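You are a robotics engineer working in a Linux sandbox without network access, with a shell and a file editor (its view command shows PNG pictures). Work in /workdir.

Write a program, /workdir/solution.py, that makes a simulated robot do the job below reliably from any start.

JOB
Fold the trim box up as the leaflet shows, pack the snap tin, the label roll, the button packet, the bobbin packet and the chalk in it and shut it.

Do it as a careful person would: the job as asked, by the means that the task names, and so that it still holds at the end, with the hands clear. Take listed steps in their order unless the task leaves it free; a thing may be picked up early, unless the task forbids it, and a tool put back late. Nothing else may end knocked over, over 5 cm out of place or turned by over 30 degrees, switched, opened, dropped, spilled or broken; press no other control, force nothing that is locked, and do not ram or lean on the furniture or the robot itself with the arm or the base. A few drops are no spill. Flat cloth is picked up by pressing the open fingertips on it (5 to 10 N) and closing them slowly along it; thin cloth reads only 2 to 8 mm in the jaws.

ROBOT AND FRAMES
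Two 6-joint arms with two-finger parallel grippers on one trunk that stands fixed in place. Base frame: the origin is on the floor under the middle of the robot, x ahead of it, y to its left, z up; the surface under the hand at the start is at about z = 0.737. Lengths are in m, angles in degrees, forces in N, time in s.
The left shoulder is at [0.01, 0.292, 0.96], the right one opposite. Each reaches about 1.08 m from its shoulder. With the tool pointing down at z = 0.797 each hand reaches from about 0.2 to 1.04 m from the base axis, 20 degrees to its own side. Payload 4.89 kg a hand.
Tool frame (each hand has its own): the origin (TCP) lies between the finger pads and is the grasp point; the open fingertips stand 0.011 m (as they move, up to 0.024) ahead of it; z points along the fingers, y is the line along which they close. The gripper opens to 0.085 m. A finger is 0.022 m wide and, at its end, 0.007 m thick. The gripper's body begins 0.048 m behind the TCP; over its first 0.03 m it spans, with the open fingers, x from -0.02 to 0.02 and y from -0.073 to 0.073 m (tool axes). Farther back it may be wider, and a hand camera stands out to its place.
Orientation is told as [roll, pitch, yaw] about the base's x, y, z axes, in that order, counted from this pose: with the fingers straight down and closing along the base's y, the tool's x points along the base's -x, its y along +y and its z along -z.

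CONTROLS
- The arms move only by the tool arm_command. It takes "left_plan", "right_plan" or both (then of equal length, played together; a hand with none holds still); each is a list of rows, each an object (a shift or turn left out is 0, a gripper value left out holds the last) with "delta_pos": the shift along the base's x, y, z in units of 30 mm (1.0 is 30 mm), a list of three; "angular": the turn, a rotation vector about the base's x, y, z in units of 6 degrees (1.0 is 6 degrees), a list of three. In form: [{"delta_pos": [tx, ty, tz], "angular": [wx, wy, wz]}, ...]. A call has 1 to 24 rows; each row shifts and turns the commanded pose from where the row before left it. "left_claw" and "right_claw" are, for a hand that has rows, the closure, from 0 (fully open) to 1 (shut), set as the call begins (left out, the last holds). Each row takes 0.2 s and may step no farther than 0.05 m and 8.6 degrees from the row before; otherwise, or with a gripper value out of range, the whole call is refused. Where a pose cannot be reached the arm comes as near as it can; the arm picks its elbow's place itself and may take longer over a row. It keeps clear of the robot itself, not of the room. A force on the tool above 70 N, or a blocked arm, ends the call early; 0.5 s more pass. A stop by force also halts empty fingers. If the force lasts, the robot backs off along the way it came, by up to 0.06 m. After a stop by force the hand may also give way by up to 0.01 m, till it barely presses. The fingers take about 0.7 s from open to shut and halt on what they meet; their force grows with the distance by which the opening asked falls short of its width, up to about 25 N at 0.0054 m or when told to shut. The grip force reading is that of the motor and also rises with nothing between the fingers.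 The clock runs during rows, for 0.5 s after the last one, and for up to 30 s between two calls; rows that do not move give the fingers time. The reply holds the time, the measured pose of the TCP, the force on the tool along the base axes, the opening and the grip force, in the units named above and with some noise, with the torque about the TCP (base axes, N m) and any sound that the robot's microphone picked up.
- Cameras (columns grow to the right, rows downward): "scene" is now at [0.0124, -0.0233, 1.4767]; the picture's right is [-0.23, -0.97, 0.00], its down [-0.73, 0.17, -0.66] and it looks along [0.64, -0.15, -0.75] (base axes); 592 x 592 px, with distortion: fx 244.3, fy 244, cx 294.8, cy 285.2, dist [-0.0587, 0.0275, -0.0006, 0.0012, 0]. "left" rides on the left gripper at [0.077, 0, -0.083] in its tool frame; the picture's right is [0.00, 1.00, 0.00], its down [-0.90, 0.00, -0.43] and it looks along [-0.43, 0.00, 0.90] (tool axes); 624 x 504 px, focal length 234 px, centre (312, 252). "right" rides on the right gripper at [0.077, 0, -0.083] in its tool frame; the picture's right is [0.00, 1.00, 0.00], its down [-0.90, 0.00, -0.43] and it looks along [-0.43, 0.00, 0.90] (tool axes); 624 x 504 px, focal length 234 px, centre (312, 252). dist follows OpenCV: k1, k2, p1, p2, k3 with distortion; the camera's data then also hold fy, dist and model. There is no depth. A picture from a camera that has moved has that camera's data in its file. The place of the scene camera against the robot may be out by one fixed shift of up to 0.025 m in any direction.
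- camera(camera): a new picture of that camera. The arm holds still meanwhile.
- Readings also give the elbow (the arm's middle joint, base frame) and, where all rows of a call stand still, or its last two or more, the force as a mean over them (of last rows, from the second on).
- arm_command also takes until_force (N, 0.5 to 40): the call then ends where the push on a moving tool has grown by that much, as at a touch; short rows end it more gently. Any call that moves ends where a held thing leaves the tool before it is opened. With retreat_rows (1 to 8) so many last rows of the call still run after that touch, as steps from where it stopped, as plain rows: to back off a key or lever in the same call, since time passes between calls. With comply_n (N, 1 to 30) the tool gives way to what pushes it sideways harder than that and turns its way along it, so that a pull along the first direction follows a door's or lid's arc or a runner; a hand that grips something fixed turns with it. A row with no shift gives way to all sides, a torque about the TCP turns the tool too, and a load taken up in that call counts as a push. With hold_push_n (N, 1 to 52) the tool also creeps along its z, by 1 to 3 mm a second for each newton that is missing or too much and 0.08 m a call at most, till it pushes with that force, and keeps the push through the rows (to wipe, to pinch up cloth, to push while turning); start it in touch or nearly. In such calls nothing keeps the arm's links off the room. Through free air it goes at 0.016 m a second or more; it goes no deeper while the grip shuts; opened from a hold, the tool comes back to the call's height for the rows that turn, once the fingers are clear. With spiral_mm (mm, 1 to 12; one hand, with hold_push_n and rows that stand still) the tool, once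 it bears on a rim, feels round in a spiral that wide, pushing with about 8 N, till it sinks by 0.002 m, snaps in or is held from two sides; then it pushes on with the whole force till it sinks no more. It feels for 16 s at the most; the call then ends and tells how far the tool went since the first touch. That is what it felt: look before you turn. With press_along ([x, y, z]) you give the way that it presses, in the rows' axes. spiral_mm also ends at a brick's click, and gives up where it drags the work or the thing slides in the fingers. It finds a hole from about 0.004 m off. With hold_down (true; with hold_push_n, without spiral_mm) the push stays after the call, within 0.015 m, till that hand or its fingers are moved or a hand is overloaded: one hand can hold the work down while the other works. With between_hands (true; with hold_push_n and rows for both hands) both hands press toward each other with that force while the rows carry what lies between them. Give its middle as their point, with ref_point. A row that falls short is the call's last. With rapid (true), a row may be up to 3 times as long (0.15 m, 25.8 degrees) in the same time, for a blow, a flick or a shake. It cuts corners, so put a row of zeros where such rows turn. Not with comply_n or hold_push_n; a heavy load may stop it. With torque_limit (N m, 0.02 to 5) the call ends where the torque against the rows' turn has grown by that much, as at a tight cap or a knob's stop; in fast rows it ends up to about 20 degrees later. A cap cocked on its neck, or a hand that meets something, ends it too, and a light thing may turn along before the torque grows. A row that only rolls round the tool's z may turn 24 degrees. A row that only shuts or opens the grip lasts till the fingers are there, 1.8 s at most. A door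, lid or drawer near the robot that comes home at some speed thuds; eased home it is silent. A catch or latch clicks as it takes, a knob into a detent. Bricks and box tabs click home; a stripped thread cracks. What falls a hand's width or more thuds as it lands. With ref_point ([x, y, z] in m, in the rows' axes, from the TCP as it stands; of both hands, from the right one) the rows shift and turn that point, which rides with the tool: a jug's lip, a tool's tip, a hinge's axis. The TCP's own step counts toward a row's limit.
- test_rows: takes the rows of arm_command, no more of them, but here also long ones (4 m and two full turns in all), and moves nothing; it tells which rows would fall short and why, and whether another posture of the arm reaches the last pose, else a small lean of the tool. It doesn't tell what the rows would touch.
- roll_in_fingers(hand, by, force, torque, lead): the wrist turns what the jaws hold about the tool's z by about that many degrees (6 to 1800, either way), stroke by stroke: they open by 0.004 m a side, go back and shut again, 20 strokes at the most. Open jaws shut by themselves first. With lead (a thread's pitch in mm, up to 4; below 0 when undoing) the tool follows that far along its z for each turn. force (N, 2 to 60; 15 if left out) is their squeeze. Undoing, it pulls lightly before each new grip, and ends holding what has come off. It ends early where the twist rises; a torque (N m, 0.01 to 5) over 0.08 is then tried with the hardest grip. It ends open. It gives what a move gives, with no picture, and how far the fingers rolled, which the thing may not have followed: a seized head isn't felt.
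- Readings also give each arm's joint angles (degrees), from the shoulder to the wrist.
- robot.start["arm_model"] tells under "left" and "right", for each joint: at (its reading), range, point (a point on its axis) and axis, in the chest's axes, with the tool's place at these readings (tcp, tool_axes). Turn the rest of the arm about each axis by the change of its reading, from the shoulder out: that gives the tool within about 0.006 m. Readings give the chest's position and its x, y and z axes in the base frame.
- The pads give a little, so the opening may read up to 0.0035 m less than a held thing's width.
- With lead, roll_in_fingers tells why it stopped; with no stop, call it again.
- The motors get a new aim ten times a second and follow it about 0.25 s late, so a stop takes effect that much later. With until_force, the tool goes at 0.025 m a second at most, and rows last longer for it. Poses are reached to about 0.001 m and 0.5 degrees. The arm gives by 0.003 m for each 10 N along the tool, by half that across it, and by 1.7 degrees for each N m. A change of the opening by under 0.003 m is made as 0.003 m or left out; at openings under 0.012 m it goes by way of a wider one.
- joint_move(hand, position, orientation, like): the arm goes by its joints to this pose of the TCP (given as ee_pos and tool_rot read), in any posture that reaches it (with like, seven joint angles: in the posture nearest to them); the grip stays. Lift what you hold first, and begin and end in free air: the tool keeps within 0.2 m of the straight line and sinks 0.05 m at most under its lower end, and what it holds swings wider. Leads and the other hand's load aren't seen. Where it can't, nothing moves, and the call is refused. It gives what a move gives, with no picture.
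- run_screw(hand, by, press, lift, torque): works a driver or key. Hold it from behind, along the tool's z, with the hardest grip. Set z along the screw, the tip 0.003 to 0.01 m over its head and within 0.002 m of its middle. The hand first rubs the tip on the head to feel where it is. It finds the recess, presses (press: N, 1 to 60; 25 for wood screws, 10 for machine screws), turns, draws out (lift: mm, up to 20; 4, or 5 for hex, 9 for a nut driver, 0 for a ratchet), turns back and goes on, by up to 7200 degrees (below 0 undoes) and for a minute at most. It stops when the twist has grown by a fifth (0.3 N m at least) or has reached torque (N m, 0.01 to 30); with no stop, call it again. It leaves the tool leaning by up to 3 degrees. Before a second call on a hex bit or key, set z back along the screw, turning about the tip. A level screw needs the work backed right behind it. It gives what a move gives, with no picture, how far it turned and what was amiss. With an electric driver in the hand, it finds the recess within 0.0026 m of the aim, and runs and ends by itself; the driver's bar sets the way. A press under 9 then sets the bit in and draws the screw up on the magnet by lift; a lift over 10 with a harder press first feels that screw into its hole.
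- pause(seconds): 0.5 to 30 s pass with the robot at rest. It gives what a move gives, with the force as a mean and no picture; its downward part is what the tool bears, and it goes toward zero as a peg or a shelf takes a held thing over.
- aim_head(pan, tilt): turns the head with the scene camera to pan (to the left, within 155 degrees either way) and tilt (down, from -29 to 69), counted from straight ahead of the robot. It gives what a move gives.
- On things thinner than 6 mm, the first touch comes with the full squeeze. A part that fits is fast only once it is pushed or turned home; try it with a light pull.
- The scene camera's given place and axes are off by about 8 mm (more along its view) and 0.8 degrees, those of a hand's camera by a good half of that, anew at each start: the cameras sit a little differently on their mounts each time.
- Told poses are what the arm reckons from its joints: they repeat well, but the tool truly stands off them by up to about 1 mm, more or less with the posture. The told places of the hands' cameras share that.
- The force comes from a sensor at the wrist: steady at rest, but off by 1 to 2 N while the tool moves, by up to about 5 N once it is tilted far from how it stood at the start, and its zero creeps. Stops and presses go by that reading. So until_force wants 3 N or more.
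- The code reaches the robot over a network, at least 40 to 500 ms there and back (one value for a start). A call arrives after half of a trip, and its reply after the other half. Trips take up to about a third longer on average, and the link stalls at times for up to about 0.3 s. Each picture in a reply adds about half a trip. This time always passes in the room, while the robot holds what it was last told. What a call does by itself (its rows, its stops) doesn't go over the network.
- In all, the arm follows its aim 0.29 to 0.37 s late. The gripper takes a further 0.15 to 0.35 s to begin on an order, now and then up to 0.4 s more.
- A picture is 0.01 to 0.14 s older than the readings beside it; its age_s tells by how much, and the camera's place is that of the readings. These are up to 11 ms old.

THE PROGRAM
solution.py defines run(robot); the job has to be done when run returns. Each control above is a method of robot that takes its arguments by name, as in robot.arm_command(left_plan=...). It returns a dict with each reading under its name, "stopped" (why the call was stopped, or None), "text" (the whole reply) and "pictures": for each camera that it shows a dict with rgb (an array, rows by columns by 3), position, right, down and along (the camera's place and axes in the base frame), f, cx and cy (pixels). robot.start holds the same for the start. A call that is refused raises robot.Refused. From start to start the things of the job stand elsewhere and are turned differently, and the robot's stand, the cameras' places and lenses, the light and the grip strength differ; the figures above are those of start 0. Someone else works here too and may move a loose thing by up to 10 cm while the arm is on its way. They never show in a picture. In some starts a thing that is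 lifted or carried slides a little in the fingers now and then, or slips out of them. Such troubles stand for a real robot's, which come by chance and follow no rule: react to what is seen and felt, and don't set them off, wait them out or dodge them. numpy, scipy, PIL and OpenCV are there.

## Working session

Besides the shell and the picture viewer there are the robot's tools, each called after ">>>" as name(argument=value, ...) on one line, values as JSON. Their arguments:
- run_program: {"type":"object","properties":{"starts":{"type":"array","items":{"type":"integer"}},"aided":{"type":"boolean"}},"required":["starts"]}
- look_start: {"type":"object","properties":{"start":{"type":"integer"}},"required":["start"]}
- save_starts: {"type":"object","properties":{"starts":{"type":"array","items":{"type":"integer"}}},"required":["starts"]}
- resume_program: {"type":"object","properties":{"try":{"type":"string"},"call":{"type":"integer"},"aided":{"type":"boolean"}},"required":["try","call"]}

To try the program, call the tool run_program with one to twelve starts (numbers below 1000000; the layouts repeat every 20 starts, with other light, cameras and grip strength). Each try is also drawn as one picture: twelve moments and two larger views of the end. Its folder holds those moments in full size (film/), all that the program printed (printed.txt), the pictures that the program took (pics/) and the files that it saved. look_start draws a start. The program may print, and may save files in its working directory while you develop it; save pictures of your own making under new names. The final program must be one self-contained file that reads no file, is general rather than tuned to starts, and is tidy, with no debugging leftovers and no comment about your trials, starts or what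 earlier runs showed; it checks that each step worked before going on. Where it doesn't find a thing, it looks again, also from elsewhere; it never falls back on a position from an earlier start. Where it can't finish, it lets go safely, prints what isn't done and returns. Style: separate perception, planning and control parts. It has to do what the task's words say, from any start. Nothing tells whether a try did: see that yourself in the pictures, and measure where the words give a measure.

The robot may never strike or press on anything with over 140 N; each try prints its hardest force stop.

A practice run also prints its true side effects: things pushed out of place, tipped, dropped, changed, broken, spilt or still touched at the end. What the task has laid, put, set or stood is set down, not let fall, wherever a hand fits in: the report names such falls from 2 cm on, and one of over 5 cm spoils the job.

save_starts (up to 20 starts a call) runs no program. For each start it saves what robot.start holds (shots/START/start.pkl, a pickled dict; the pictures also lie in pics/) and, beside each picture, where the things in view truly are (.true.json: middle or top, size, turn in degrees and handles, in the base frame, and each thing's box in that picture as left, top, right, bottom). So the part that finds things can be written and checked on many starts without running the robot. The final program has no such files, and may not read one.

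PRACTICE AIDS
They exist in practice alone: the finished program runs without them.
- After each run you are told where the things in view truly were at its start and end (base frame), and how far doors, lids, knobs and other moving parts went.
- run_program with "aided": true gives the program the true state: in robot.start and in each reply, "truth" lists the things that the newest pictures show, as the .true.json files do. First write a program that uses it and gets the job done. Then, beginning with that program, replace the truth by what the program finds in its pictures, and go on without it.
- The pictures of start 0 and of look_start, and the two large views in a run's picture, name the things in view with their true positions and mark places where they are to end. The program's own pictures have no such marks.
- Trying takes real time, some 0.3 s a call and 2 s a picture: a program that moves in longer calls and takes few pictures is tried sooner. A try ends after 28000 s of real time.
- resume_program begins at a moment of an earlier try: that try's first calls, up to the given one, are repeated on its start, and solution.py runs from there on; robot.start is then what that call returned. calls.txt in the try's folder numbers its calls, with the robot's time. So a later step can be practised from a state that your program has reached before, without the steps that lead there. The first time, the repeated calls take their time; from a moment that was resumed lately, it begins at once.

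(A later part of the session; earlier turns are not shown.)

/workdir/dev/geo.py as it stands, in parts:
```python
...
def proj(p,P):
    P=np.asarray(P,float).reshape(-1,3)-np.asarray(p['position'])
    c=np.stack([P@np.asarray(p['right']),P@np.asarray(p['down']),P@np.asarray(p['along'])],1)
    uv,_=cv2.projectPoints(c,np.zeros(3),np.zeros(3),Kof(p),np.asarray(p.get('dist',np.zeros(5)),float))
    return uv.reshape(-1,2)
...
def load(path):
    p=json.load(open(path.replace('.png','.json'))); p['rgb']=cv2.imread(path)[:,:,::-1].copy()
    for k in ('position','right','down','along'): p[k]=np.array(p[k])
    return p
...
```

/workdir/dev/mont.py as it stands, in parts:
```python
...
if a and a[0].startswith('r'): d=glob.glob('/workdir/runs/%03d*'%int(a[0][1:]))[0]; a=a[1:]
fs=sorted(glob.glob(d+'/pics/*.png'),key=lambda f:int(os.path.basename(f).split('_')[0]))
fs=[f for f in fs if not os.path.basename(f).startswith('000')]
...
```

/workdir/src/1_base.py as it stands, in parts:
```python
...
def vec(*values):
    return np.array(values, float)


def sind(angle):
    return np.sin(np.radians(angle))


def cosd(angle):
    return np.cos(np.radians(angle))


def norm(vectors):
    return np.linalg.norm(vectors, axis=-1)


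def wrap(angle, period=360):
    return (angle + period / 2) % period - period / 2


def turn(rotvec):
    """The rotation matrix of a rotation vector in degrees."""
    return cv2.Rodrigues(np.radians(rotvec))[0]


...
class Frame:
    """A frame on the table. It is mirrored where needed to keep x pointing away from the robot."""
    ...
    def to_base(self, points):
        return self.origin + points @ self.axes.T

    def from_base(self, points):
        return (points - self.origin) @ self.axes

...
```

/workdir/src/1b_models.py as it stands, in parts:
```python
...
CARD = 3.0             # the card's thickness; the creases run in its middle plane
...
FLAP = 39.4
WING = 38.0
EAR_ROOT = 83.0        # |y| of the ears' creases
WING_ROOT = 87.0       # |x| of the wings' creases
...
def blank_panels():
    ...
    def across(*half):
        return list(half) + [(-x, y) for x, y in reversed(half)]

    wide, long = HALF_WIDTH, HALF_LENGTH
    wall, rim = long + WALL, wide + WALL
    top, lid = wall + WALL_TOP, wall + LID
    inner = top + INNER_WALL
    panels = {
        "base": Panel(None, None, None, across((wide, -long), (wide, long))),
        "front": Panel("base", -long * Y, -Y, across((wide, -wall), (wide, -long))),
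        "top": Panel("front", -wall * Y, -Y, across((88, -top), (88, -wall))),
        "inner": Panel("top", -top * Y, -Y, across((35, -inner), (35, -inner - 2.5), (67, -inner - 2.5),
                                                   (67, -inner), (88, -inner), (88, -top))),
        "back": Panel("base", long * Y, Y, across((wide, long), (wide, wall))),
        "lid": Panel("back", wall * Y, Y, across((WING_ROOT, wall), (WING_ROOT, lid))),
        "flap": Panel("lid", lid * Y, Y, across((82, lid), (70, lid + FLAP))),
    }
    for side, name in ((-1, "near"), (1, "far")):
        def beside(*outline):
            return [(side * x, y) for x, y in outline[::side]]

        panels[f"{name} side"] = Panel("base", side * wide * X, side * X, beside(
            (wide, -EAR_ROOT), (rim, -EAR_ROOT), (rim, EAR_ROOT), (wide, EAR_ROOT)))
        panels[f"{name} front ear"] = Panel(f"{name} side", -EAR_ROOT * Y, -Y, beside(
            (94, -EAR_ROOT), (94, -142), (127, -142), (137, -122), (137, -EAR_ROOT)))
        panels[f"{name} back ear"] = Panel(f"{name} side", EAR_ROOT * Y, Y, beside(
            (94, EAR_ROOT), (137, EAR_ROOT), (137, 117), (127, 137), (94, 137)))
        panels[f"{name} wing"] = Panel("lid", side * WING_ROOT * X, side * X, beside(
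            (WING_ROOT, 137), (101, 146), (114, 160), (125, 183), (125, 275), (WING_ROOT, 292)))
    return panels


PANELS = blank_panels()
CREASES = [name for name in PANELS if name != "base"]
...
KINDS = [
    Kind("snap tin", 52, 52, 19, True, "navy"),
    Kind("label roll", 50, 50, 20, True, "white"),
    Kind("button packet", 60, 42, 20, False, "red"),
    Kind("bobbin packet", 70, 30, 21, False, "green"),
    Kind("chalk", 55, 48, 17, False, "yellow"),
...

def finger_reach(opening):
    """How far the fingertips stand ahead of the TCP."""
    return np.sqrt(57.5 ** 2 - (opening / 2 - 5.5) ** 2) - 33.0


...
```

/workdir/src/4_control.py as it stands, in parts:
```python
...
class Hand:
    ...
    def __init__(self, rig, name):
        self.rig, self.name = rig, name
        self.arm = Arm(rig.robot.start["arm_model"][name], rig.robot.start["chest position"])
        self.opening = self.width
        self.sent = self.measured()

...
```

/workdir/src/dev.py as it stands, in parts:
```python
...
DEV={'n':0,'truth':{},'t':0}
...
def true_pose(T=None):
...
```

```bash
cd /workdir && cat runs/042*/log.txt
```

```text
8 2.5 4 0 fingers [-36.4  -0.4] [-35.6   0. ] card [-30.8  -0.3] [-30.9  -0.3] [-2.8 -0.7 -5.1] [-1.   1.6 -2. ]
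14 5 4 0 fingers [36.   0.1] [36.2  1.3] card [33.4  0.1] [33.2  0.1] [ 3.3 -0.1 -7.9] [ 2.5 -0.  -5.4]
20 12 4 0 fingers [-35.3  -0.4] [-35.3  -0.2] card [-30.5  -0.9] [-32.   -0.9] [ -5.   -0.6 -14. ] [ -6.4  -0.8 -12.4]
26 30 4 0 fingers [39.  -0.3] [38.6 -1. ] card [37. -1.] [37.8 -1. ] [ 10.5   1.3 -26.5] [ 10.9  -0.8 -27. ]
33 5 1 0 fingers [-36.1  -0.4] [-35.9   0.2] card [-28.6  -0.7] [-31.   -0.7] [-2.4  0.4 -7. ] [-3.7 -1.1 -6.9]
40 12 1 0 fingers [38.  -0.8] [38.2 -1.1] card [36.3 -2.2] [37.2 -2.2] [  6.   -0.7 -14. ] [  4.4  -1.4 -11.5]
42    sync left [ 2.1 -0.4 -1.4] [ 0.3 -0.   0.5]
46 5 12 0 fingers [-36.1   0.3] [-36.1   0.8] card [-29.1   0.1] [-29.    0.1] [-2.   0.8 -7.5] [-3.5 -0.3 -4.9]
52 12 12 0 fingers [36.6 -0.1] [36.3 -0.4] card [33.1 -0.7] [33.8 -0.7] [  5.   -0.1 -12.2] [  4.3   0.1 -10.4]
58 5 4 15 fingers [-36.6  -0.1] [-35.9  -0.2] card [-31.3  -1. ] [-31.3  -1. ] [-2.5  0.8 -4.1] [-3.9 -0.3 -6.1]
64 12 4 15 fingers [37.  -0.3] [36.9  1.1] card [35.1 -0.7] [35.1 -0.7] [  4.7   0.4 -11.2] [ 3.8 -0.1 -8.8]
70 5 4 0 fingers [  0.8 -35.9] [  0.6 -36.3] card [  2.3 -33. ] [  1.1 -33. ] [ 0.3 -3.  -6.4] [ 0.2 -2.3 -4.7]
76 12 4 0 fingers [ 0.6 36.4] [ 0.1 35.6] card [ 2.1 32.1] [ 1.1 32.1] [  2.    4.8 -11.9] [ -0.1   5.1 -11. ]
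82 5 4 0 fingers [-24.6 -26. ] [-25.7 -26.4] card [-21.1 -24. ] [-21.1 -24. ] [-1.8 -2.7 -6.3] [-1.7 -1.2 -4.3]
88 12 4 0 fingers [25.9 25.8] [25.3 24.8] card [24.5 22.2] [23.9 22.2] [ 2.8  2.9 -9.4] [  3.8   4.9 -12.8]
8 2.5 4 0 fingers [-36.1   0.6] [-34.8  -0.3] card [-26.4  -0.3] [-28.3  -0.3] [-1.5  0.4 -2.3] [-2.3 -0.2 -3.9]
14 5 4 0 fingers [36.6  0.7] [36.3  0.1] card [32.5  0.7] [32.5  0.7] [ 2.6  0.6 -6. ] [ 1.9  0.5 -5.3]
20 12 4 0 fingers [-34.1  -0.1] [-35.1   0.7] card [-29.8   0.1] [-31.8   0.1] [ -5.5   0.5 -13.5] [ -5.2   0.2 -12.5]
26 30 4 0 fingers [38.5  0.1] [38.6 -0.6] card [36.1 -0.3] [37.6 -0.4] [  9.4   1.2 -26.8] [ 11.7  -0.3 -27.7]
33 5 1 0 fingers [-35.5   1.4] [-36.    1.4] card [-29.    1.8] [-30.4   1.8] [-2.8  1.7 -6.2] [-2.2 -0.1 -3.7]
35    sync left [-0.7  1.9  1. ] [-0.5  1.2  0.1]
40 12 1 0 fingers [37.4 -1.8] [37.8 -2.6] card [35.6 -2.4] [37.5 -2.5] [  4.6   1.  -12.4] [  5.4  -0.8 -13. ]
42    sync right [ 1.3 -1.9 -0.9] [-0.8 -0.2  0.1]
42    sync left [ 0.9 -2.3 -0.7] [ 0.3  0.3 -0.1]
46 5 12 0 fingers [-36.2  -0.4] [-35.3   1.3] card [-30.6   0.3] [-31.1   0.2] [-2.5  0.8 -5.1] [-2.7 -0.1 -7.3]
52 12 12 0 fingers [37.3  0.3] [36.8 -0.5] card [34.2 -0.2] [34.3 -0.2] [ 4.   0.4 -8.5] [  5.1  -0.2 -11.6]
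58 5 4 15 fingers [-36.3  -0.9] [-35.8   0.7] card [-31.5   0.1] [-31.1   0.1] [-1.7 -0.5 -3.4] [-2.5 -0.  -5.3]
64 12 4 15 fingers [36.3 -0.6] [36.3 -0.3] card [34.4 -0.4] [34.6 -0.4] [ 3.5  1.2 -8.3] [  4.3  -0.8 -11.1]
70 5 4 0 fingers [  0.2 -36.4] [ -0.2 -35.7] card [  1.6 -32.2] [  1.2 -32.2] [ 0.9 -2.8 -6.7] [-0.1 -2.6 -5.3]
76 12 4 0 fingers [ 0.7 36.9] [ 0.2 35.9] card [ 2.4 32.3] [ 1.4 32.3] [  1.1   5.7 -11.5] [ -0.1   5.2 -12.1]
82 5 4 0 fingers [-26.3 -25.6] [-25.5 -24.6] card [-21.2 -22.3] [-21.9 -22.4] [-0.7 -0.9 -3. ] [-2.  -1.3 -5.8]
88 12 4 0 fingers [27.  25.9] [26.7 25.2] card [25.9 23. ] [25.9 23. ] [ 3.3  3.8 -9.9] [  3.4   3.7 -12.5]
```

```bash
cd /workdir
cat > dev/off.py <<'E'
import os,glob,json,pickle,sys
_c=os.getcwd(); os.chdir('/tmp')
for f in sorted(glob.glob('/workdir/src/[0-9]*.py'))+['/workdir/src/dev.py']: exec(compile(open(f).read(),f,'exec'))
os.chdir(_c)
def log(*a): print(*a)
def loadpic(path):
    p=json.load(open(path.replace('.png','.json'))); p['rgb']=cv2.imread(path)[:,:,::-1].copy(); p['cam']=path.split('_')[-1][:-4]; p['path']=path
    return p
def rundata(d):
    fs=sorted(glob.glob(d+'/pics/*.png'),key=lambda f:int(os.path.basename(f).split('_')[0])); fs=[f for f in fs if not os.path.basename(f).startswith('000')]
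    ts=sorted(glob.glob(d+'/truth_*.pkl'),key=lambda f:int(f.split('_')[-1][:-4])); out=[]
    for i,f in enumerate(fs):
        p=loadpic(f)
        if len(ts)==len(fs): p['truth']=pickle.load(open(ts[i],'rb')); p['call']=int(ts[i].split('_')[-1][:-4])
        out.append(p)
    return out
def sheet(ims,c,name='m'):
    h=max(i.shape[0] for i in ims); w=max(i.shape[1] for i in ims); W=np.zeros((h*((len(ims)+c-1)//c),w*c,3),'u1')
    for k,i in enumerate(ims): W[k//c*h:k//c*h+i.shape[0],k%c*w:k%c*w+i.shape[1]]=i if i.ndim==3 else i[...,None]
    cv2.imwrite('/workdir/pics/%s.png'%name,W[:,:,::-1])
E
cat > /tmp/a.py <<'E'
exec(open('/workdir/dev/off.py').read())
sys.path.insert(0,'/workdir/dev'); import geo
ims=[];S={}
for d in sorted(glob.glob('/workdir/runs/041*')):
    D=rundata(d); T=D[0]['truth']
    for k,p in list(zip(KINDS,D[-5:]))+[(k,D[0]) for k in KINDS]:
        c=np.array(T[k.name]['centre']); uv=geo.proj(p,c)[0]; r=50 if p['cam']!='scene' else 14
        im=cv2.getRectSubPix(p['rgb'],(2*r,2*r),tuple(map(float,uv))); ims.append(cv2.resize(im,(110,110),interpolation=cv2.INTER_NEAREST))
        def col(P):
            q=geo.proj(p,P).astype(int); v=np.log(p['rgb'][q[:,1].clip(0,503),q[:,0].clip(0,591)]+8.); return np.median(np.c_[v[:,0]-v[:,2],v[:,1]-(v[:,0]+v[:,2])/2,v.mean(1)],0)
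        a=np.linspace(0,6.28,30); ring=np.c_[np.cos(a),np.sin(a),0*a]
        t=col(c+ring*.06); S.setdefault(('table',p['cam']=='scene'),[]).append(t)
        S.setdefault((k.name,p['cam']=='scene'),[]).append(col(c+[0,0,.01]+ring*{'white':.02,'green':.011}.get(k.colour,.016))-t)
        if p['cam']=='scene': S.setdefault(('card',True),[]).append(col(np.array(T['trim box']['centre'])+ring*.05)-t)
for k,v in sorted(S.items()): print(k,np.round(100*np.percentile(v,[0,50,100],0).T).astype(int).tolist())
sheet(ims,10)
E
python3 /tmp/a.py
```

```text
('bobbin packet', False) [[-17, -8, 0], [14, 55, 68], [-63, -40, -25]]
('bobbin packet', True) [[-20, -5, 0], [0, 45, 55], [-73, -26, 3]]
('button packet', False) [[124, 136, 140], [-65, -62, -58], [-67, -55, -38]]
('button packet', True) [[-1, 103, 134], [-61, -49, 1], [-51, -29, 2]]
('card', True) [[64, 69, 73], [1, 2, 3], [1, 20, 40]]
('chalk', False) [[136, 185, 191], [44, 53, 56], [-19, -8, 1]]
('chalk', True) [[1, 103, 185], [0, 21, 54], [-27, -1, 6]]
('label roll', False) [[28, 31, 33], [-3, -2, -2], [33, 38, 50]]
('label roll', True) [[-1, 13, 32], [-2, -1, 0], [-5, 2, 52]]
('snap tin', False) [[-40, -20, 8], [-16, -13, -9], [-82, -72, -23]]
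('snap tin', True) [[-17, 0, 2], [-11, -4, 0], [-61, -17, 5]]
('table', False) [[-43, -29, -17], [0, 4, 7], [445, 481, 515]]
('table', True) [[-40, -28, -21], [1, 4, 7], [454, 484, 516]]
```

View /workdir/pics/m.png

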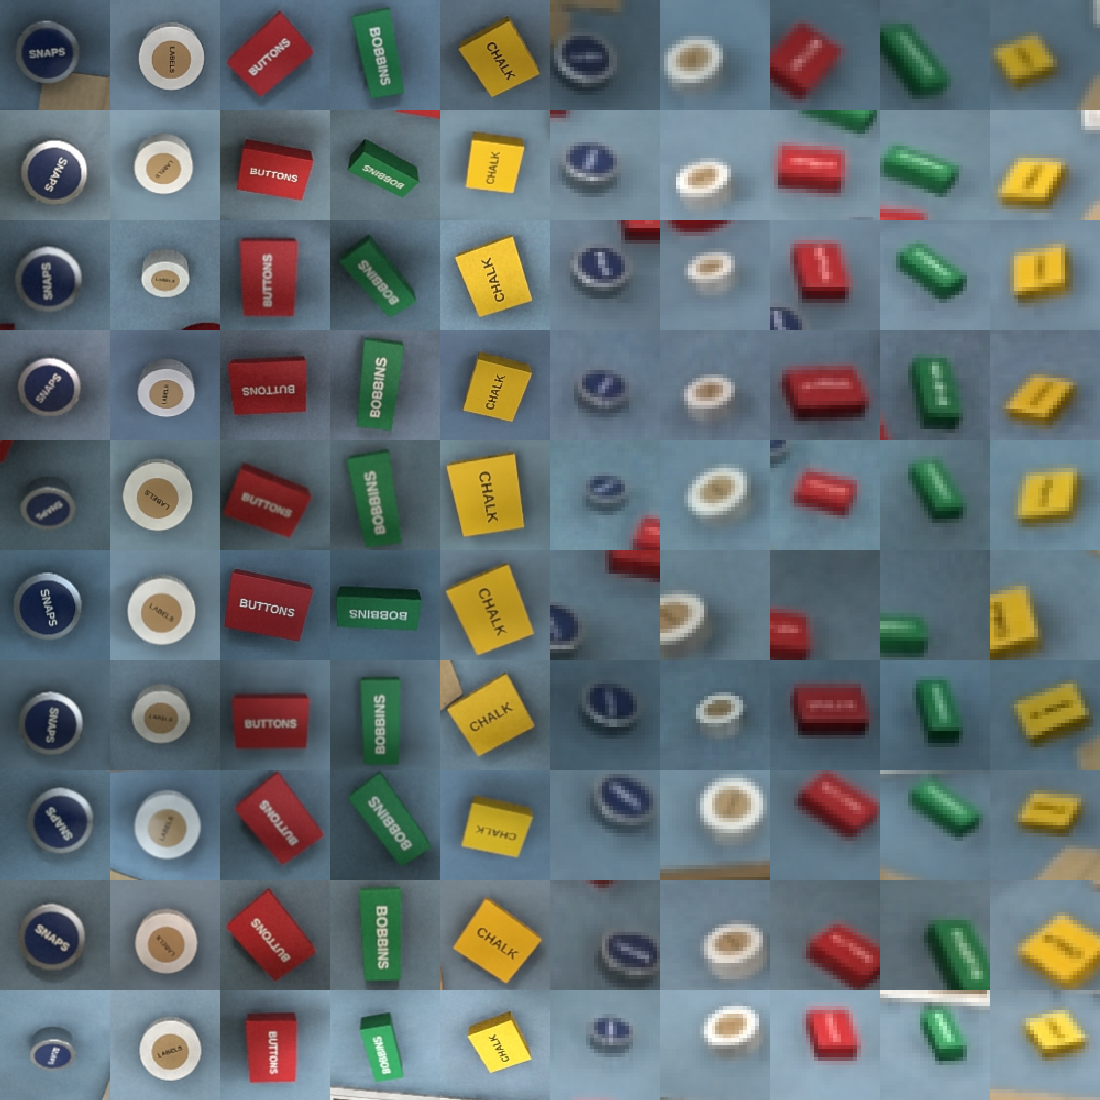

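```bash
cd /workdir && cat > src/2_see.py <<'E'
# ===================================================================================== perception

# Ranges of warmth log(R/B), greenness log(G/sqrt(RB)) and log brightness, counted from the table's.
COLOURS = {
    "table": ((-0.17, 0.19), (-0.075, 0.075), (-0.9, 0.6)),
    "card": ((0.47, 1.35), (-0.15, 0.17), (-1.6, 1.0)),
    "navy": ((-1.0, -0.08), (-0.35, -0.065), (-1.8, -0.1)),
    "white": ((0.18, 0.47), (-0.1, 0.06), (-0.2, 1.2)),
    "red": ((0.6, 2.5), (-1.2, -0.28), (-1.8, 0.4)),
    "green": ((-0.6, 0.6), (0.24, 1.2), (-1.8, 0.4)),
    "yellow": ((0.9, 3.0), (0.24, 1.2), (-1.6, 0.6)),
}
CELL = 5.0
GRID = np.stack(np.meshgrid(np.arange(250, 1350, CELL), np.arange(-850, 850, CELL), indexing="ij"), -1)


def grid_index(points):
    """Fractional row and column of points on the table's grid."""
    return (points[..., :2] - GRID[0, 0]) / CELL


def fill(shape, polygons):
    mask = np.zeros(shape, np.uint8)
    for polygon in polygons:
        cv2.fillPoly(mask, [np.round(polygon.clip(-9999, 9999) * 16).astype(np.int32)], 1, shift=4)
    return mask


def sample(image, pixels):
    pixels = pixels.astype(np.float32)
    return cv2.remap(image.astype(np.float32), pixels[..., 0], pixels[..., 1], cv2.INTER_LINEAR)


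class View:
    """One picture with its camera. `mount` is the camera's shift and turn from its told place."""

    def __init__(self, picture, mount):
        self.rgb, self.mount = picture["rgb"].astype(np.float32), mount
        self.told_eye = np.array(picture["position"]) * 1000
        self.told_axes = np.array([picture[key] for key in ("right", "down", "along")])
        self.focal = vec(picture["f"], picture.get("fy", picture["f"]))
        self.centre = vec(picture["cx"], picture["cy"]) - 0.5
        self.lens = picture.get("dist", np.zeros(5))
        red, green, blue = np.log(cv2.GaussianBlur(self.rgb, (0, 0), 0.7) + 8).transpose(2, 0, 1)
        tones = np.stack([red - blue, green - (red + blue) / 2, (red + green + blue) / 3], -1)
        self.tones = tones - self.table_tones(tones)

    def table_tones(self, tones):
        """The table's colour in this picture: that of the bluish pixels in front of the robot."""
        patch = GRID[50:150, 70:270]
        seen = sample(tones, self.project(np.insert(patch, 2, 740, axis=-1))).reshape(-1, 3)
        seen = seen[(seen[:, 0] < -0.1) & (seen[:, 0] > -0.6) & (abs(seen[:, 1]) < 0.15) & (seen[:, 2] > 4)]
        return np.median(seen, axis=0) if len(seen) > 30 else vec(-0.29, 0.04, 4.8)

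    @property
    def eye(self):
        return self.told_eye + self.mount[:3] @ self.told_axes

    def project(self, points):
        local = (points - self.eye) @ (turn(self.mount[3:]) @ self.told_axes).T
        x, y = np.moveaxis(local[..., :2] / np.maximum(local[..., 2:], 1), -1, 0)
        k1, k2, p1, p2, k3 = self.lens
        r = x * x + y * y
        radial = 1 + r * (k1 + r * (k2 + r * k3)) + 2 * (p1 * y + p2 * x)
        return np.stack([x * radial + p2 * r, y * radial + p1 * r], -1) * self.focal + self.centre

    def onto_plane(self, points, z):
        """Where the rays through these points meet the level z."""
        rays = points - self.eye
        return self.eye + rays * (z - self.eye[2]) / np.minimum(rays[..., 2:], -1)

    def mask(self, colour):
        low, high = np.array(COLOURS[colour]).T
        return ((self.tones > low) & (self.tones < high)).all(-1)

    def from_above(self, image, z):
        """An image of this view, redrawn on the table's grid at the level z."""
        return sample(image, self.project(np.insert(GRID, 2, z, axis=-1)))


class Box(dict):
    """What is believed of the box: x, y, z and yaw of its base, and the angle of each crease."""

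    @classmethod
    def flat(cls, x, y, z, yaw):
        return cls(dict.fromkeys(CREASES, 0.0), x=x, y=y, z=z, yaw=yaw)

    @property
    def frame(self):
        return Frame((self["x"], self["y"], self["z"]), self["yaw"])

    def placings(self):
        """For each panel, the rotation and shift from the flat blank to the base frame."""
        frame = self.frame
        placed = {"base": (frame.axes, frame.origin)}
        for name in CREASES:
            panel = PANELS[name]
            rotation, shift = placed[panel.parent]
            crease = panel.crease + CARD / 2 * Z
            folded = rotation @ turn(self[name] * vec(panel.outward[1], -panel.outward[0], 0))
            placed[name] = folded, shift + (rotation - folded) @ crease
        return [np.array(part) for part in zip(*placed.values())]

    def place(self, panels, points):
        """Points of the flat blank, each on the panel with the given number, in the base frame."""
        rotations, shifts = self.placings()
        return np.einsum("nij,nj->ni", rotations[panels], points) + shifts[panels]

    def faces(self):
        """All faces of the card, its cut edges included, in the base frame."""
        for panel, rotation, shift in zip(PANELS.values(), *self.placings()):
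            under, over = (np.insert(vec(*panel.outline), 2, z, axis=1) @ rotation.T + shift for z in (0, CARD))
            yield from (under, over)
            yield from np.stack([under, over, np.roll(over, 1, 0), np.roll(under, 1, 0)], 1)


def outline_points(spacing=5.0):
    """Points along the panels' outlines: the panel's number, the point and the outline's direction."""
    found = []
    for number, panel in enumerate(PANELS.values()):
        corners = np.insert(vec(*panel.outline), 2, 0, axis=1)
        for start, end in zip(corners, np.roll(corners, -1, 0)):
            length = norm(end - start)
            along = (end - start) / length
            found += [(number, start + along * at, along) for at in np.arange(3, length - 2, spacing)]
    return [np.array(part) for part in zip(*found)]


OUTLINE = outline_points()
Edges = namedtuple("Edges", "panels points pixels normals")


def expected_edges(view, box):
    """The points of the card's outline that should lie on its silhouette in this view."""
    panels, points, along = OUTLINE
    under, over, ahead = (view.project(box.place(panels, points + shift)) for shift in (0, CARD * Z, along))
    normals = (ahead - under)[:, ::-1] * (1, -1) / (norm(ahead - under)[:, None] + 1e-9)
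    drawn = fill(view.rgb.shape[:2], map(view.project, box.faces()))
    found = []
    for outward in (normals, -normals):
        upper = ((over - under) * outward).sum(1, keepdims=True) > 0
        pixels = np.where(upper, over, under)
        clear = sample(1 - drawn, pixels[:, None] + outward[:, None] * vec(2, 4, 6)[:, None]).min(1) > 0.7
        found.append([part[clear] for part in (panels, points + upper * CARD * Z, pixels, outward)])
    return Edges(*map(np.concatenate, zip(*found)))


def seen_edges(view, box, reach):
    """Match the expected silhouette with card-to-table edges up to `reach` pixels away."""
    edges = expected_edges(view, box)
    if not len(edges.panels):
        return edges

    def profile(image, offsets):
        return sample(image, edges.pixels[:, None] + edges.normals[:, None] * offsets[..., None])

    offsets = np.arange(-reach - 5, reach + 5.0)
    table, card = profile(view.mask("table"), offsets), profile(view.mask("card"), offsets)
    at = np.arange(5, len(offsets) - 4)
    score = (table[:, at + 1] * table[:, at + 2] * table[:, at + 4] * (1 - table[:, at - 1])
             * np.max([card[:, at - depth] for depth in (2, 3, 5)], axis=0))
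    best = np.argmax((score > 0.5) * (2 - abs(offsets[at]) / reach), axis=1)
    found = score[np.arange(len(best)), best] > 0.5
    offset, window = offsets[at][best], np.linspace(-2.25, 2.25, 10)
    for _ in range(2):
        colours = profile(view.rgb, offset[:, None] + window)
        contrast = norm(colours - colours[:, -1:])
        covered = (contrast / (contrast[:, :3].mean(1, keepdims=True) + 1e-6)).clip(0, 1)
        offset = offset + 5 * (covered.mean(1) - 0.5)
    pixels = edges.pixels + edges.normals * offset[:, None]
    return Edges(edges.panels[found], edges.points[found], pixels[found], edges.normals[found])


Fit = namedtuple("Fit", "box doubt matched clash")


def fit_box(views, box, doubts, mounts=(), reaches=(14, 6, 3)):
    """Fit the box's silhouette to the views.

    `doubts` tells which of its values may change, and by about how much; `mounts` lists the camera
    mounts that are fitted along, each with its doubts. The result tells the doubts that remain,
    how many edge points were matched, and the share of them that the pictures contradict.
    """
    box = Box(box)
    unknowns = [(box, key) for key in doubts] + [(mount, index) for mount, _ in mounts for index in range(6)]
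    scale = np.concatenate([list(doubts.values())] + [doubt for _, doubt in mounts])
    prior = np.concatenate([[box[key] for key in doubts], np.zeros(6 * len(mounts))])

    def errors(values):
        for (owner, key), value in zip(unknowns, values):
            owner[key] = value
        return np.concatenate([
            ((view.project(box.place(edges.panels, edges.points)) - edges.pixels) * edges.normals).sum(1)
            for view, edges in zip(views, matches)])

    values = vec(*[owner[key] for owner, key in unknowns])
    for reach in reaches:
        matches = [seen_edges(view, box, reach) for view in views]
        shifted = np.array([errors(values + 0.01 * unit) for unit in np.eye(len(values))])
        error = errors(values)
        slopes = (shifted - error) / 0.01
        for spread in (reach, reach / 2, reach / 4, reach / 4):
            weighted = slopes / (1 + (error / spread) ** 2) ** 2 / 4
            normal = weighted @ slopes.T + np.diag(scale ** -2.0)
            values = values - np.linalg.solve(normal, weighted @ error + (values - prior) / scale ** 2)
            error = errors(values)
    doubt = dict(zip(doubts, np.sqrt(np.diag(np.linalg.inv(normal)))))
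    return Fit(box, doubt, int((abs(error) < 1.5).sum()), max(clash(view, box) for view in views))


def clash(view, box, names=PANELS):
    """The share of the silhouette with table just inside it or card just outside it."""
    edges = expected_edges(view, box)
    chosen = np.isin(edges.panels, [list(PANELS).index(name) for name in names])
    if not chosen.any():
        return 0.0
    probes = edges.pixels[chosen, None] + edges.normals[chosen, None] * vec(-3.5, 3.5)[:, None]
    drawn = fill(view.rgb.shape[:2], map(view.project, box.faces()))
    table, card, drawn = (sample(mask, probes) > 0.5 for mask in (view.mask("table"), view.mask("card"), drawn))
    wrong = (table[:, 0] & drawn[:, 0]) | card[:, 1]
    return wrong.sum() / (wrong.sum() + (card[:, 0] & table[:, 1]).sum() + 3)


def search_box(view, box, turns):
    """The box's rough place anywhere on the table, trying it turned by each of `turns`."""
    seen = view.from_above(view.mask("card") * 1.0 - view.mask("table"), box["z"])
    half, best = 80, (-np.inf, None)
    for angle in turns:
        tried = Box(box, yaw=box["yaw"] + angle)
        faces = ((view.onto_plane(face, box["z"]) - tried.frame.origin)[:, 1::-1] / CELL + half
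                 for face in tried.faces())
        inside = cv2.erode(fill((2 * half + 1,) * 2, faces), np.ones((3, 3))).astype(np.float32)
        score = cv2.filter2D(seen, -1, 2 * inside - cv2.dilate(inside, np.ones((9, 9))),
                             borderType=cv2.BORDER_CONSTANT)
        if score.max() > best[0]:
            tried["x"], tried["y"] = GRID[np.unravel_index(score.argmax(), score.shape)]
            best = score.max(), tried
    return best[1]


E
cat > /tmp/b.py <<'E'
exec(open('/workdir/dev/off.py').read())
RES=[]
POSE=dict(x=30,y=30,yaw=5)
for d in sorted(glob.glob('/workdir/runs/041*')):
    D=rundata(d); tp=true_pose(D[0]['truth']); t=time.time()
    M={c:np.zeros(6) for c in('scene','left','right')}; V=[View(p,M[p['cam']]) for p in D[:9]]
    e=lambda b:wrap(vec(b['x'],b['y'],b['z'],b['yaw'])-tp)
    b=search_box(V[0],Box.flat(700,0,740,0),range(-180,180,5)); f=fit_box(V[:1],b,POSE,reaches=(5,3,3)); o=[e(f.box),f.matched,'%.2f'%f.clash]
    b=search_box(V[1],f.box,range(-6,7,2)); o+=[e(b)]
    f=fit_box(V[1:],b,dict(POSE,z=10),[(M[c],[5,5,5,.6,.6,.6]) for c in('left','right')],reaches=(25,12,5,3))
    print(d[-2:],*o,e(f.box),f.matched,'%.2f'%f.clash,M['left'],M['right'],'%.1fs'%(time.time()-t))
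    for v in V[1:]:
        E=seen_edges(v,f.box,4); P=f.box.place(E.panels,E.points)
        ray=np.c_[(E.pixels-v.centre)/v.focal,np.ones(len(P))]@(turn(v.mount[3:])@v.told_axes); Q=v.eye+ray*((P[:,2]-v.eye[2])/ray[:,2])[:,None]
        RES.append(np.c_[E.panels,E.points,f.box.frame.from_base(Q)[:,:2]-E.points[:,:2]])
R=np.vstack(RES); np.save('/tmp/res.npy',R)
print(f.doubt)
for i,(n,p) in enumerate(PANELS.items()):
    c=vec(*p.outline)
    for a,b in zip(c,np.roll(c,-1,0)):
        u=(b-a)/norm(b-a); nn=vec(u[1],-u[0]); r=R[R[:,0]==i]; s=(r[:,1:3]-a)@u; k=(abs((r[:,1:3]-a)@nn)<.01)&(s>0)&(s<norm(b-a))
        if k.sum()>60 and a[0]+b[0]>=0:
            pf=np.polyfit(s[k],r[k,4:]@nn,1); print(n,a,b,k.sum(),'out %.2f %.2f sd %.2f'%(pf[1],np.polyval(pf,norm(b-a)),np.std(r[k,4:]@nn)),'under/over',[round(float(np.median(r[k&(r[:,3]==z),4:]@nn)),2) for z in (0,3) if (k&(r[:,3]==z)).any()])
E
python3 /tmp/b.py
```

```text
20 [-4.5 16.7 -7.8  0.6] 276 0.00 [ 2.  19.  -7.8 -3.4] [-0.7 -0.2 -4.  -0.3] 1243 0.00 [-4.  -3.3  9.3 -0.1  0.2 -0.1] [ 3.3  2.1 -8.9 -0.1 -0.5  0.5] 1.5s
21 [-21.6   6.8   8.8   1.7] 247 0.00 [-1.  -5.   8.8 -0.3] [ 0.4 -0.2  2.7 -0.2] 1319 0.00 [-1.1  1.8 -0.9  0.1 -0.4  0.4] [ 1.8 -1.9 -0.4 -0.   0.3  0.6] 1.5s
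23 [ 2.4  4.3 -2.8  0.8] 276 0.00 [-1.   6.  -2.8  0.8] [ 0.5  0.5 -1.5  0.5] 1300 0.07 [-0.3  0.3 -4.1 -0.3  0.1 -0.1] [ 4.4 -1.2  3.7  0.1 -0.4  0.4] 1.5s
24 [-22.1   0.6   6.8   0.9] 254 0.00 [ 1.  10.   6.8  2.9] [ 0.2  0.4  3.3 -0. ] 1322 0.01 [-0.2  0.4  5.3 -0.1  0.2 -0.3] [ 5.6  2.4 -5.  -0.  -0.   0.9] 1.7s
27 [ 2.2 -3.6 -4.8  0.5] 278 0.00 [-3.9 12.7 -4.8  4.5] [-0.1  0.5 10.7  0.1] 1336 0.00 [ 3.8  2.4  5.5 -0.1 -0.5  0.3] [ 7.2 -0.3 -0.2  0.   0.  -0.2] 1.8s
29 [-30.   40.    4.2   0.2] 128 0.09 [10.  19.   4.2 -3.8] [-0.8 -0.2  9.7  0.2] 1326 0.00 [ 0.4 -1.1  4.2 -0.3 -0.4 -0.2] [ 4.8  5.  -0.2 -0.5 -0.3  0.3] 1.7s
31 [ 2.8 -7.6 -2.8  0.8] 265 0.01 [-3.  10.  -2.8  0.8] [-0.8 -0.3 -4.5  0.5] 1305 0.05 [ 3.7 -1.  -2.8 -0.   0.2  0.1] [ 1.5 -3.9 -0.8 -0.4 -0.3 -0.4] 1.6s
32 [ 12.5 -16.7  -0.8   1.4] 192 0.00 [ 3.  12.  -0.8 -2.6] [0.9 0.1 2.6 0.5] 1288 0.01 [-1.8  1.4  4.6 -0.  -0.1  0.4] [-4.2  6.  -0.   0.4  0.3  0.3] 1.6s
33 [-21.1 -19.1  -4.2  -0.7] 217 0.00 [ 3.  -4.  -4.2  1.3] [-0.3  0.6 -0.1  0. ] 1327 0.05 [-1.1 -1.9 -6.  -0.4  0.3 -0. ] [ 1.5 -1.   5.6  0.1 -0.3  0.5] 1.7s
35 [ 24.3 -15.1  -8.2   0. ] 187 0.08 [ 9.  -1.  -8.2  2. ] [ 0.  -0.1 -4.  -0.3] 1209 0.00 [-4.   0.5 -6.7 -0.5  0.5 -0.4] [ 1.8 -2.8  6.  -0.4 -0.4 -0.2] 1.6s
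{'x': np.float64(0.14422829729080597), 'y': np.float64(0.19690726593690938), 'yaw': np.float64(0.061247839091542175), 'z': np.float64(3.331004652553393)}
inner [  35.  -188.5] [  67.  -188.5] 240 out 0.75 0.71 sd 0.39 under/over [0.86, 0.58]
inner [  67. -186.] [  88. -186.] 158 out 0.53 -0.19 sd 0.62 under/over [0.11, 0.04]
inner [  88. -186.] [  88.  -141.5] 342 out -1.71 0.56 sd 0.75 under/over [-0.6]
inner [ -35. -186.] [  35. -186.] 482 out 0.52 0.10 sd 0.68 under/over [0.2, 0.2]
flap [ 82.  297.6] [ 70. 337.] 349 out 0.18 0.55 sd 0.40 under/over [0.3]
flap [ 70. 337.] [-70. 337.] 1091 out 0.04 0.19 sd 0.52 under/over [0.2, 0.02]
far side [139.5 -83. ] [139.5  83. ] 1671 out -0.37 -0.47 sd 0.36 under/over [-0.41]
far front ear [  94. -142.] [ 127. -142.] 278 out 0.27 0.15 sd 0.55 under/over [-0.11, 0.3]
far front ear [ 127. -142.] [ 137. -122.] 166 out 0.17 0.23 sd 0.41 under/over [0.16]
far front ear [ 137. -122.] [137. -83.] 299 out 0.41 -0.06 sd 0.42 under/over [0.18]
far back ear [137.  83.] [137. 117.] 313 out 0.30 0.00 sd 0.42 under/over [0.23]
far back ear [137. 117.] [127. 137.] 238 out 0.93 1.13 sd 0.42 under/over [1.04]
far back ear [127. 137.] [ 94. 137.] 275 out 2.27 1.80 sd 0.78 under/over [2.5, 2.01]
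far wing [101. 146.] [114. 160.] 160 out -0.02 -0.27 sd 0.60 under/over [-0.71, -0.18]
far wing [114. 160.] [125. 183.] 267 out -0.53 0.86 sd 0.70 under/over [-0.12, 0.08]
far wing [125. 183.] [125. 275.] 764 out 1.54 1.63 sd 0.48 under/over [1.55]
far wing [125. 275.] [ 87. 292.] 350 out 0.84 -0.70 sd 0.64 under/over [-0.23, 0.08]
```

```bash
cd /workdir && python3 - <<'E'
import re
f='src/1b_models.py'; s=open(f).read()
s=s.replace("(35, -inner - 2.5), (67, -inner - 2.5)","(35, -inner - 3), (67, -inner - 3)").replace("(67, -inner), (88, -inner), (88, -top)","(67, -inner), (86.5, -inner), (88.5, -top)")
s=s.replace("across((88, -top), (88, -wall))","across((88.5, -top), (88.5, -wall))")
s=s.replace("(137, 117), (127, 137), (94, 137)","(137, 119), (127, 139), (94, 139)").replace("(125, 183), (125, 275), (WING_ROOT, 292)","(126.5, 183), (126.5, 275), (WING_ROOT, 291)").replace("WING = 38.0","WING = 39.5")
open(f,'w').write(s)
E
cat > /tmp/c.py <<'E'
exec(open('/workdir/dev/off.py').read())
POSE=dict(x=30,y=30,yaw=5); ims=[]; CAL={}
G=np.stack(np.meshgrid(np.arange(-150,150,.4),np.arange(-200,350,.4),[2.],indexing='ij'),-1)[:,:,0]
for d in sorted(glob.glob('/workdir/runs/041*')):
    D=rundata(d); tp=true_pose(D[0]['truth'])
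    M={c:np.zeros(6) for c in('scene','left','right')}; V=[View(p,M[p['cam']]) for p in D[:9]]
    f=fit_box(V[1:],Box.flat(*tp),POSE,[(M[c],[5,5,5,.6,.6,.6]) for c in('left','right')],reaches=(25,12,5,3))
    print(d[-2:],vec(f.box['x'],f.box['y'],f.box['z'],f.box['yaw'])-tp,[np.round(vec(*[fit_box([v],f.box,POSE).box[k]-f.box[k] for k in POSE]),1).tolist() for v in V[5:]])
    CAL[d[-2:]]=M,dict(f.box)
    if len(ims)<24: ims+=[np.where(sample(v.mask('card')|v.mask('table')|(v.tones[...,2]>-.4),v.project(f.box.frame.to_base(G)))>.99,sample(v.tones[...,0],v.project(f.box.frame.to_base(G))),np.nan) for v in V[1:]]
pickle.dump(CAL,open('/tmp/cal.pkl','wb'))
im=np.nan_to_num(np.nanmean(ims,0)*255).clip(0,255).astype('u1')[...,None].repeat(3,2)
for p in PANELS.values(): cv2.polylines(im,[np.round((vec(*p.outline)[:,::-1]+(200,150))/.4).astype('i4')],True,(255,0,0))
sheet([im],1)
E
python3 /tmp/c.py
```

```text
20 [-0.7 -0.4  0.  -0.3] [[-0.7, 0.6, -0.1], [-0.1, -0.6, 0.0], [-0.1, 0.1, -0.1], [-0.1, -0.1, 0.0]]
21 [ 0.4 -0.2  0.  -0.2] [[-0.5, 0.5, -0.1], [0.1, -0.8, 0.0], [-0.2, -0.0, -0.1], [-0.2, -0.1, 0.0]]
23 [0.5 0.6 0.  0.5] [[-0.5, 0.3, -0.1], [0.2, -0.5, 0.0], [-0.3, -0.1, -0.1], [0.1, -0.0, -0.0]]
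24 [ 0.2  0.4  0.  -0.1] [[-0.4, 0.3, -0.1], [0.5, -1.2, 0.0], [-0.2, -0.1, -0.0], [-0.1, -0.1, 0.0]]
27 [-0.1  0.5  0.   0.1] [[-0.1, 0.3, 0.0], [-0.0, -0.7, 0.0], [-0.3, -0.1, -0.1], [-0.1, -0.0, 0.0]]
29 [-0.7 -0.1  0.   0.1] [[-0.1, 0.6, -0.1], [-0.2, -0.5, 0.0], [-0.3, 0.1, -0.1], [-0.1, -0.1, 0.0]]
31 [-0.7 -0.5  0.   0.4] [[-1.1, 0.3, -0.1], [0.3, -0.6, 0.0], [-0.4, -0.1, -0.1], [-0.1, -0.1, 0.1]]
32 [0.9 0.  0.  0.5] [[-0.0, 0.8, -0.1], [-0.5, -1.1, 0.1], [-0.1, 0.5, -0.1], [-0.5, -0.0, 0.2]]
33 [-0.3  0.5  0.   0. ] [[-0.0, 0.4, -0.0], [-0.3, -0.2, 0.0], [-0.2, 0.2, -0.1], [-0.1, -0.1, 0.0]]
35 [ 0.  -0.1  0.  -0.3] [[-0.0, 0.3, 0.0], [-0.3, -0.3, 0.0], [-0.1, 0.1, 0.0], [-0.2, 0.0, 0.0]]
```

View /workdir/pics/m.png

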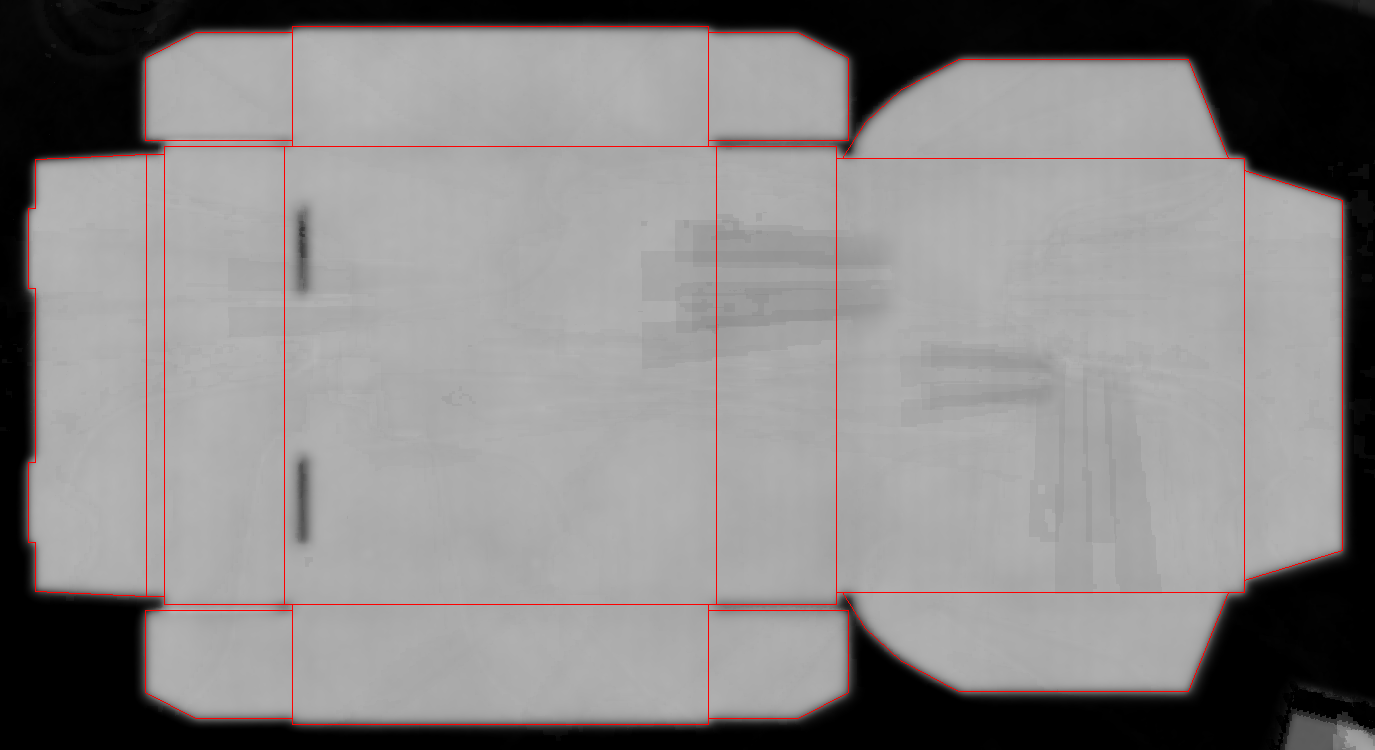

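```bash
cd /workdir && python3 - <<'E'
f='src/1b_models.py'; s=open(f).read()
s=s.replace('''

def finger_reach''','''TIN_PRINT = 0.85       # the share of the tin's diameter that is printed navy


class Thing(namedtuple("Thing", "kind place yaw")):
    """A thing to pack; `place` is the middle of its underside in the base frame."""

    def surface(self):
        """Points on its top and around its sides."""
        rim = rim_of(self.kind)[0] @ turn(self.yaw * Z).T
        top = self.kind.height * Z
        return self.place + np.vstack([rim + top / 3, rim + top, rim / 2 + top])


def rim_of(kind):
    """Points round the foot of a thing that lies along x, and their outward normals."""
    if kind.round:
        angles = np.arange(0, 360, 9)
        normals = np.stack([cosd(angles), sind(angles), 0 * angles], 1)
        return normals * kind.width / 2, normals
    normals = np.repeat([X, Y, -X, -Y], 10, axis=0)
    along = np.cross(Z, normals) * np.tile(np.linspace(-0.95, 0.95, 10), 4)[:, None]
    return (normals + along) * (kind.length / 2, kind.width / 2, 0), normals


def finger_reach''',1)
open(f,'w').write(s)
E
cat > src/2b_see.py <<'E'
def find_thing(view, kind, level, near=None, within=150):
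    """The thing of this kind that lies at the given level, or None if the view does not show it."""
    mask = cv2.GaussianBlur(view.mask(kind.colour).astype(np.float32), (0, 0), 0.8)
    above = view.from_above(mask, level + kind.height)
    blobs = ndimage.gaussian_filter(above, 15 / CELL) - 1.5 * ndimage.gaussian_filter(above, 45 / CELL)
    if near is not None:
        blobs[norm(GRID - near[:2]) > within] = 0
    peaks = (blobs == ndimage.maximum_filter(blobs, 7)) & (blobs > 0.05)
    starts = GRID[peaks][np.argsort(-blobs[peaks])[:8]]
    fits = [fit_thing(view, mask, kind, vec(*start, level)) for start in starts]
    score, thing = max(fits, key=lambda fit: fit[0], default=(0, None))
    DEV['scores'] = sorted([round(float(fit[0]), 2) for fit in fits])[::-1][:2]  #DEV
    return thing if score > 0.45 else None


def fit_thing(view, mask, kind, place):
    """Shift and turn a thing's silhouette till its colour lies inside it and not around it."""
    rim, normals = rim_of(kind)
    rim = rim * (TIN_PRINT if kind.colour == "navy" else 1)
    depths = vec(-6, -3.5, -1.2, 1.2, 3.5, 6) * (1 + norm(place - view.eye) / 2000)
    yaw, steps = 0.0, np.arange(-2, 3)
    for shift, turns in ((5, np.arange(0, 180, 12)), (2.5, 6 * steps), (1, 2 * steps), (0.4, 0.7 * steps)):
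        places = place + shift * np.array([(x, y, 0) for x in steps for y in steps])
        yaws = [0.0] if kind.round else yaw + turns
        scores = []
        for angle in yaws:
            points, outward = places[:, None] + rim @ turn(angle * Z).T, normals @ turn(angle * Z).T
            hidden = kind.round | (((view.eye - points) * outward).sum(-1, keepdims=True) < 0)
            probes = (points + hidden * kind.height * Z)[:, :, None] + outward[:, None] * depths[:, None]
            seen = sample(mask, view.project(probes.reshape(-1, len(depths), 3)))
            scores.append((seen @ -np.sign(depths)).reshape(len(places), -1).mean(1) / 3)
        best = np.unravel_index(np.argmax(scores), np.shape(scores))
        yaw, place = yaws[best[0]], places[best[1]]
    return np.max(scores), Thing(kind, place, yaw)


class Table:
    """The table top as one view shows it: how far each place is from its edge and from clutter."""

    CLUTTER_HEIGHT = 270

    def __init__(self, view, box, things):
        z = box["z"]
        known = list(box.faces()) + [thing.surface() for thing in things]
        known = [cv2.convexHull(grid_index(view.onto_plane(points, z))[:, ::-1].astype(np.float32))
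                 for points in known]
        free = (view.from_above(view.mask("table"), z) > 0.5) | ndimage.binary_dilation(
            fill(GRID.shape[:2], known), iterations=3)
        parts, _ = ndimage.label(ndimage.binary_opening(ndimage.binary_closing(free, iterations=3), iterations=6))
        free = parts == np.argmax(np.bincount(parts.ravel())[1:]) + 1
        top = fill(free.shape, [cv2.convexHull(np.argwhere(free)[:, ::-1].astype(np.float32))]) > 0
        in_front = np.maximum.accumulate(top[::-1])[::-1] & ~top
        clutter = ndimage.binary_opening(~(free | in_front), iterations=2)
        self.to_edge = ndimage.distance_transform_edt(top, CELL) - ndimage.distance_transform_edt(~top, CELL)
        self.to_clutter = ndimage.distance_transform_edt(~clutter, CELL)
        depth = ndimage.distance_transform_edt(clutter, CELL)
        self.clutter = np.vstack([np.insert(GRID[abs(depth - CELL - height / 6) < 0.6 * CELL][::2], 2, z + height, 1)
                                  for height in range(10, self.CLUTTER_HEIGHT, 25)])

    def edge_gap(self, points):
        return ndimage.map_coordinates(self.to_edge, grid_index(points).T, order=1, mode="nearest").T

    def clutter_gap(self, points):
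        return ndimage.map_coordinates(self.to_clutter, grid_index(points).T, order=1, mode="nearest").T


E
cat > /tmp/d.py <<'E'
exec(open('/workdir/dev/off.py').read())
CAL=pickle.load(open('/tmp/cal.pkl','rb')); ims=[]
for d in sorted(glob.glob('/workdir/runs/041*')):
    D=rundata(d); M,b=CAL[d[-2:]]; b=Box(b); v=View(D[0],M['scene']); t=time.time()
    c=search_box(v,b,[0]); M['scene'][:3]+=v.told_axes@(b.frame.origin-c.frame.origin)
    f=fit_box([v],b,{},[(M['scene'],[18,18,18,.9,.9,.9])],reaches=(5,3,3)); o=[];th=[]
    for k,p in [(k,D[0]) for k in KINDS]+list(zip(KINDS,D[-5:])):
        T=p['truth'][k.name]; g=find_thing(v if p is D[0] else View(p,M[p['cam']]),k,b['z'])
        o.append('%s%s'%('NONE' if g is None else '%.0f,%.0f,%.0f'%(*(g.place-1000*np.array(T['centre']))[:2],0 if k.round else wrap(g.yaw-T['yaw'],180)),str([int(100*s) for s in DEV['scores']]).replace(' ','')))
        if p is D[0] and g: th.append(g)
    print(d[-2:],f.matched,*o,'%.1f'%(time.time()-t))
    tb=Table(v,b,th); im=v.from_above(v.rgb,b['z']); im[tb.to_clutter==0]*=(1,.5,.5); im[abs(tb.to_edge)<6]=(0,255,0); ims.append(im[::-1,::-1].astype('u1'))
sheet(ims,4)
E
python3 /tmp/d.py
```

```text
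20 277 NONE[31] -1,-4,0[49,42] 2,3,-0[67,36] -0,5,5[64] NONE[42] -1,-1,0[71] -0,0,0[94,53] 1,1,-1[94] 0,1,0[93] 2,-0,0[78] 0.5
21 281 4,2,0[47] -614,-208,0[46,43] 2,2,0[61,38] 1,3,8[60] NONE[41,8] 2,-1,0[62] 213,141,0[45,45] 1,-0,0[90] 1,1,2[82] -2,-0,1[74] 0.6
23 282 NONE[40] NONE[43,39] 3,3,-1[59,35] 1,3,2[57] NONE[44] 2,-1,0[57] 220,263,0[49,45] 2,1,0[91] 2,1,1[88] 0,-1,1[81] 0.5
24 252 NONE[40] NONE[42,41] 2,2,-4[61,35] 0,2,0[62] NONE[40,12] 0,-0,0[65] 43,-172,0[51,46] 1,0,1[93] 1,0,-1[93] 0,0,0[77] 0.5
27 280 NONE[25] -2,-3,0[54,45] -1,4,7[55,37] 2,3,2[57] NONE[41] 1,0,0[56] -0,0,0[94,60] 1,0,0[90] 1,0,0[93] 0,0,0[85] 0.5
29 271 2,2,0[49] -383,-226,0[52,52] 1,2,-1[67,37] -0,2,-1[66] 1,-3,3[55,13] 1,2,0[74] -0,-0,0[93,50] 1,-0,1[95] 1,0,0[91] 0,-1,1[81] 0.5
31 262 3,1,0[50] NONE[42,40] 2,0,-1[64,36] 3,2,1[61] -3,-2,1[50] 1,1,0[66] 137,-91,0[53,46] 0,0,0[92] 1,0,0[91] 1,0,-1[82] 0.5
32 269 4,1,0[49] 0,-2,0[56,43] 4,3,3[62,35] 2,3,3[60] NONE[42,11] 3,-3,0[62] 0,0,0[91,44] 2,-2,1[94] 3,-1,1[95] 2,0,0[74] 0.5
33 219 NONE[30] -284,-660,0[61,50] 2,2,2[63,37] 2,1,3[67] 2,-2,-3[51] 0,0,0[72] -0,-1,0[89,43] 2,-0,1[93] 1,-0,0[95] 1,-0,1[82] 0.6
35 208 NONE[37] -1,-4,0[53,41] -2,2,-1[57,35] -3,1,1[56] NONE[40,10] -0,1,0[62] NONE[45,41] 0,0,0[87] NONE[35] 2,-2,0[71] 0.5
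```

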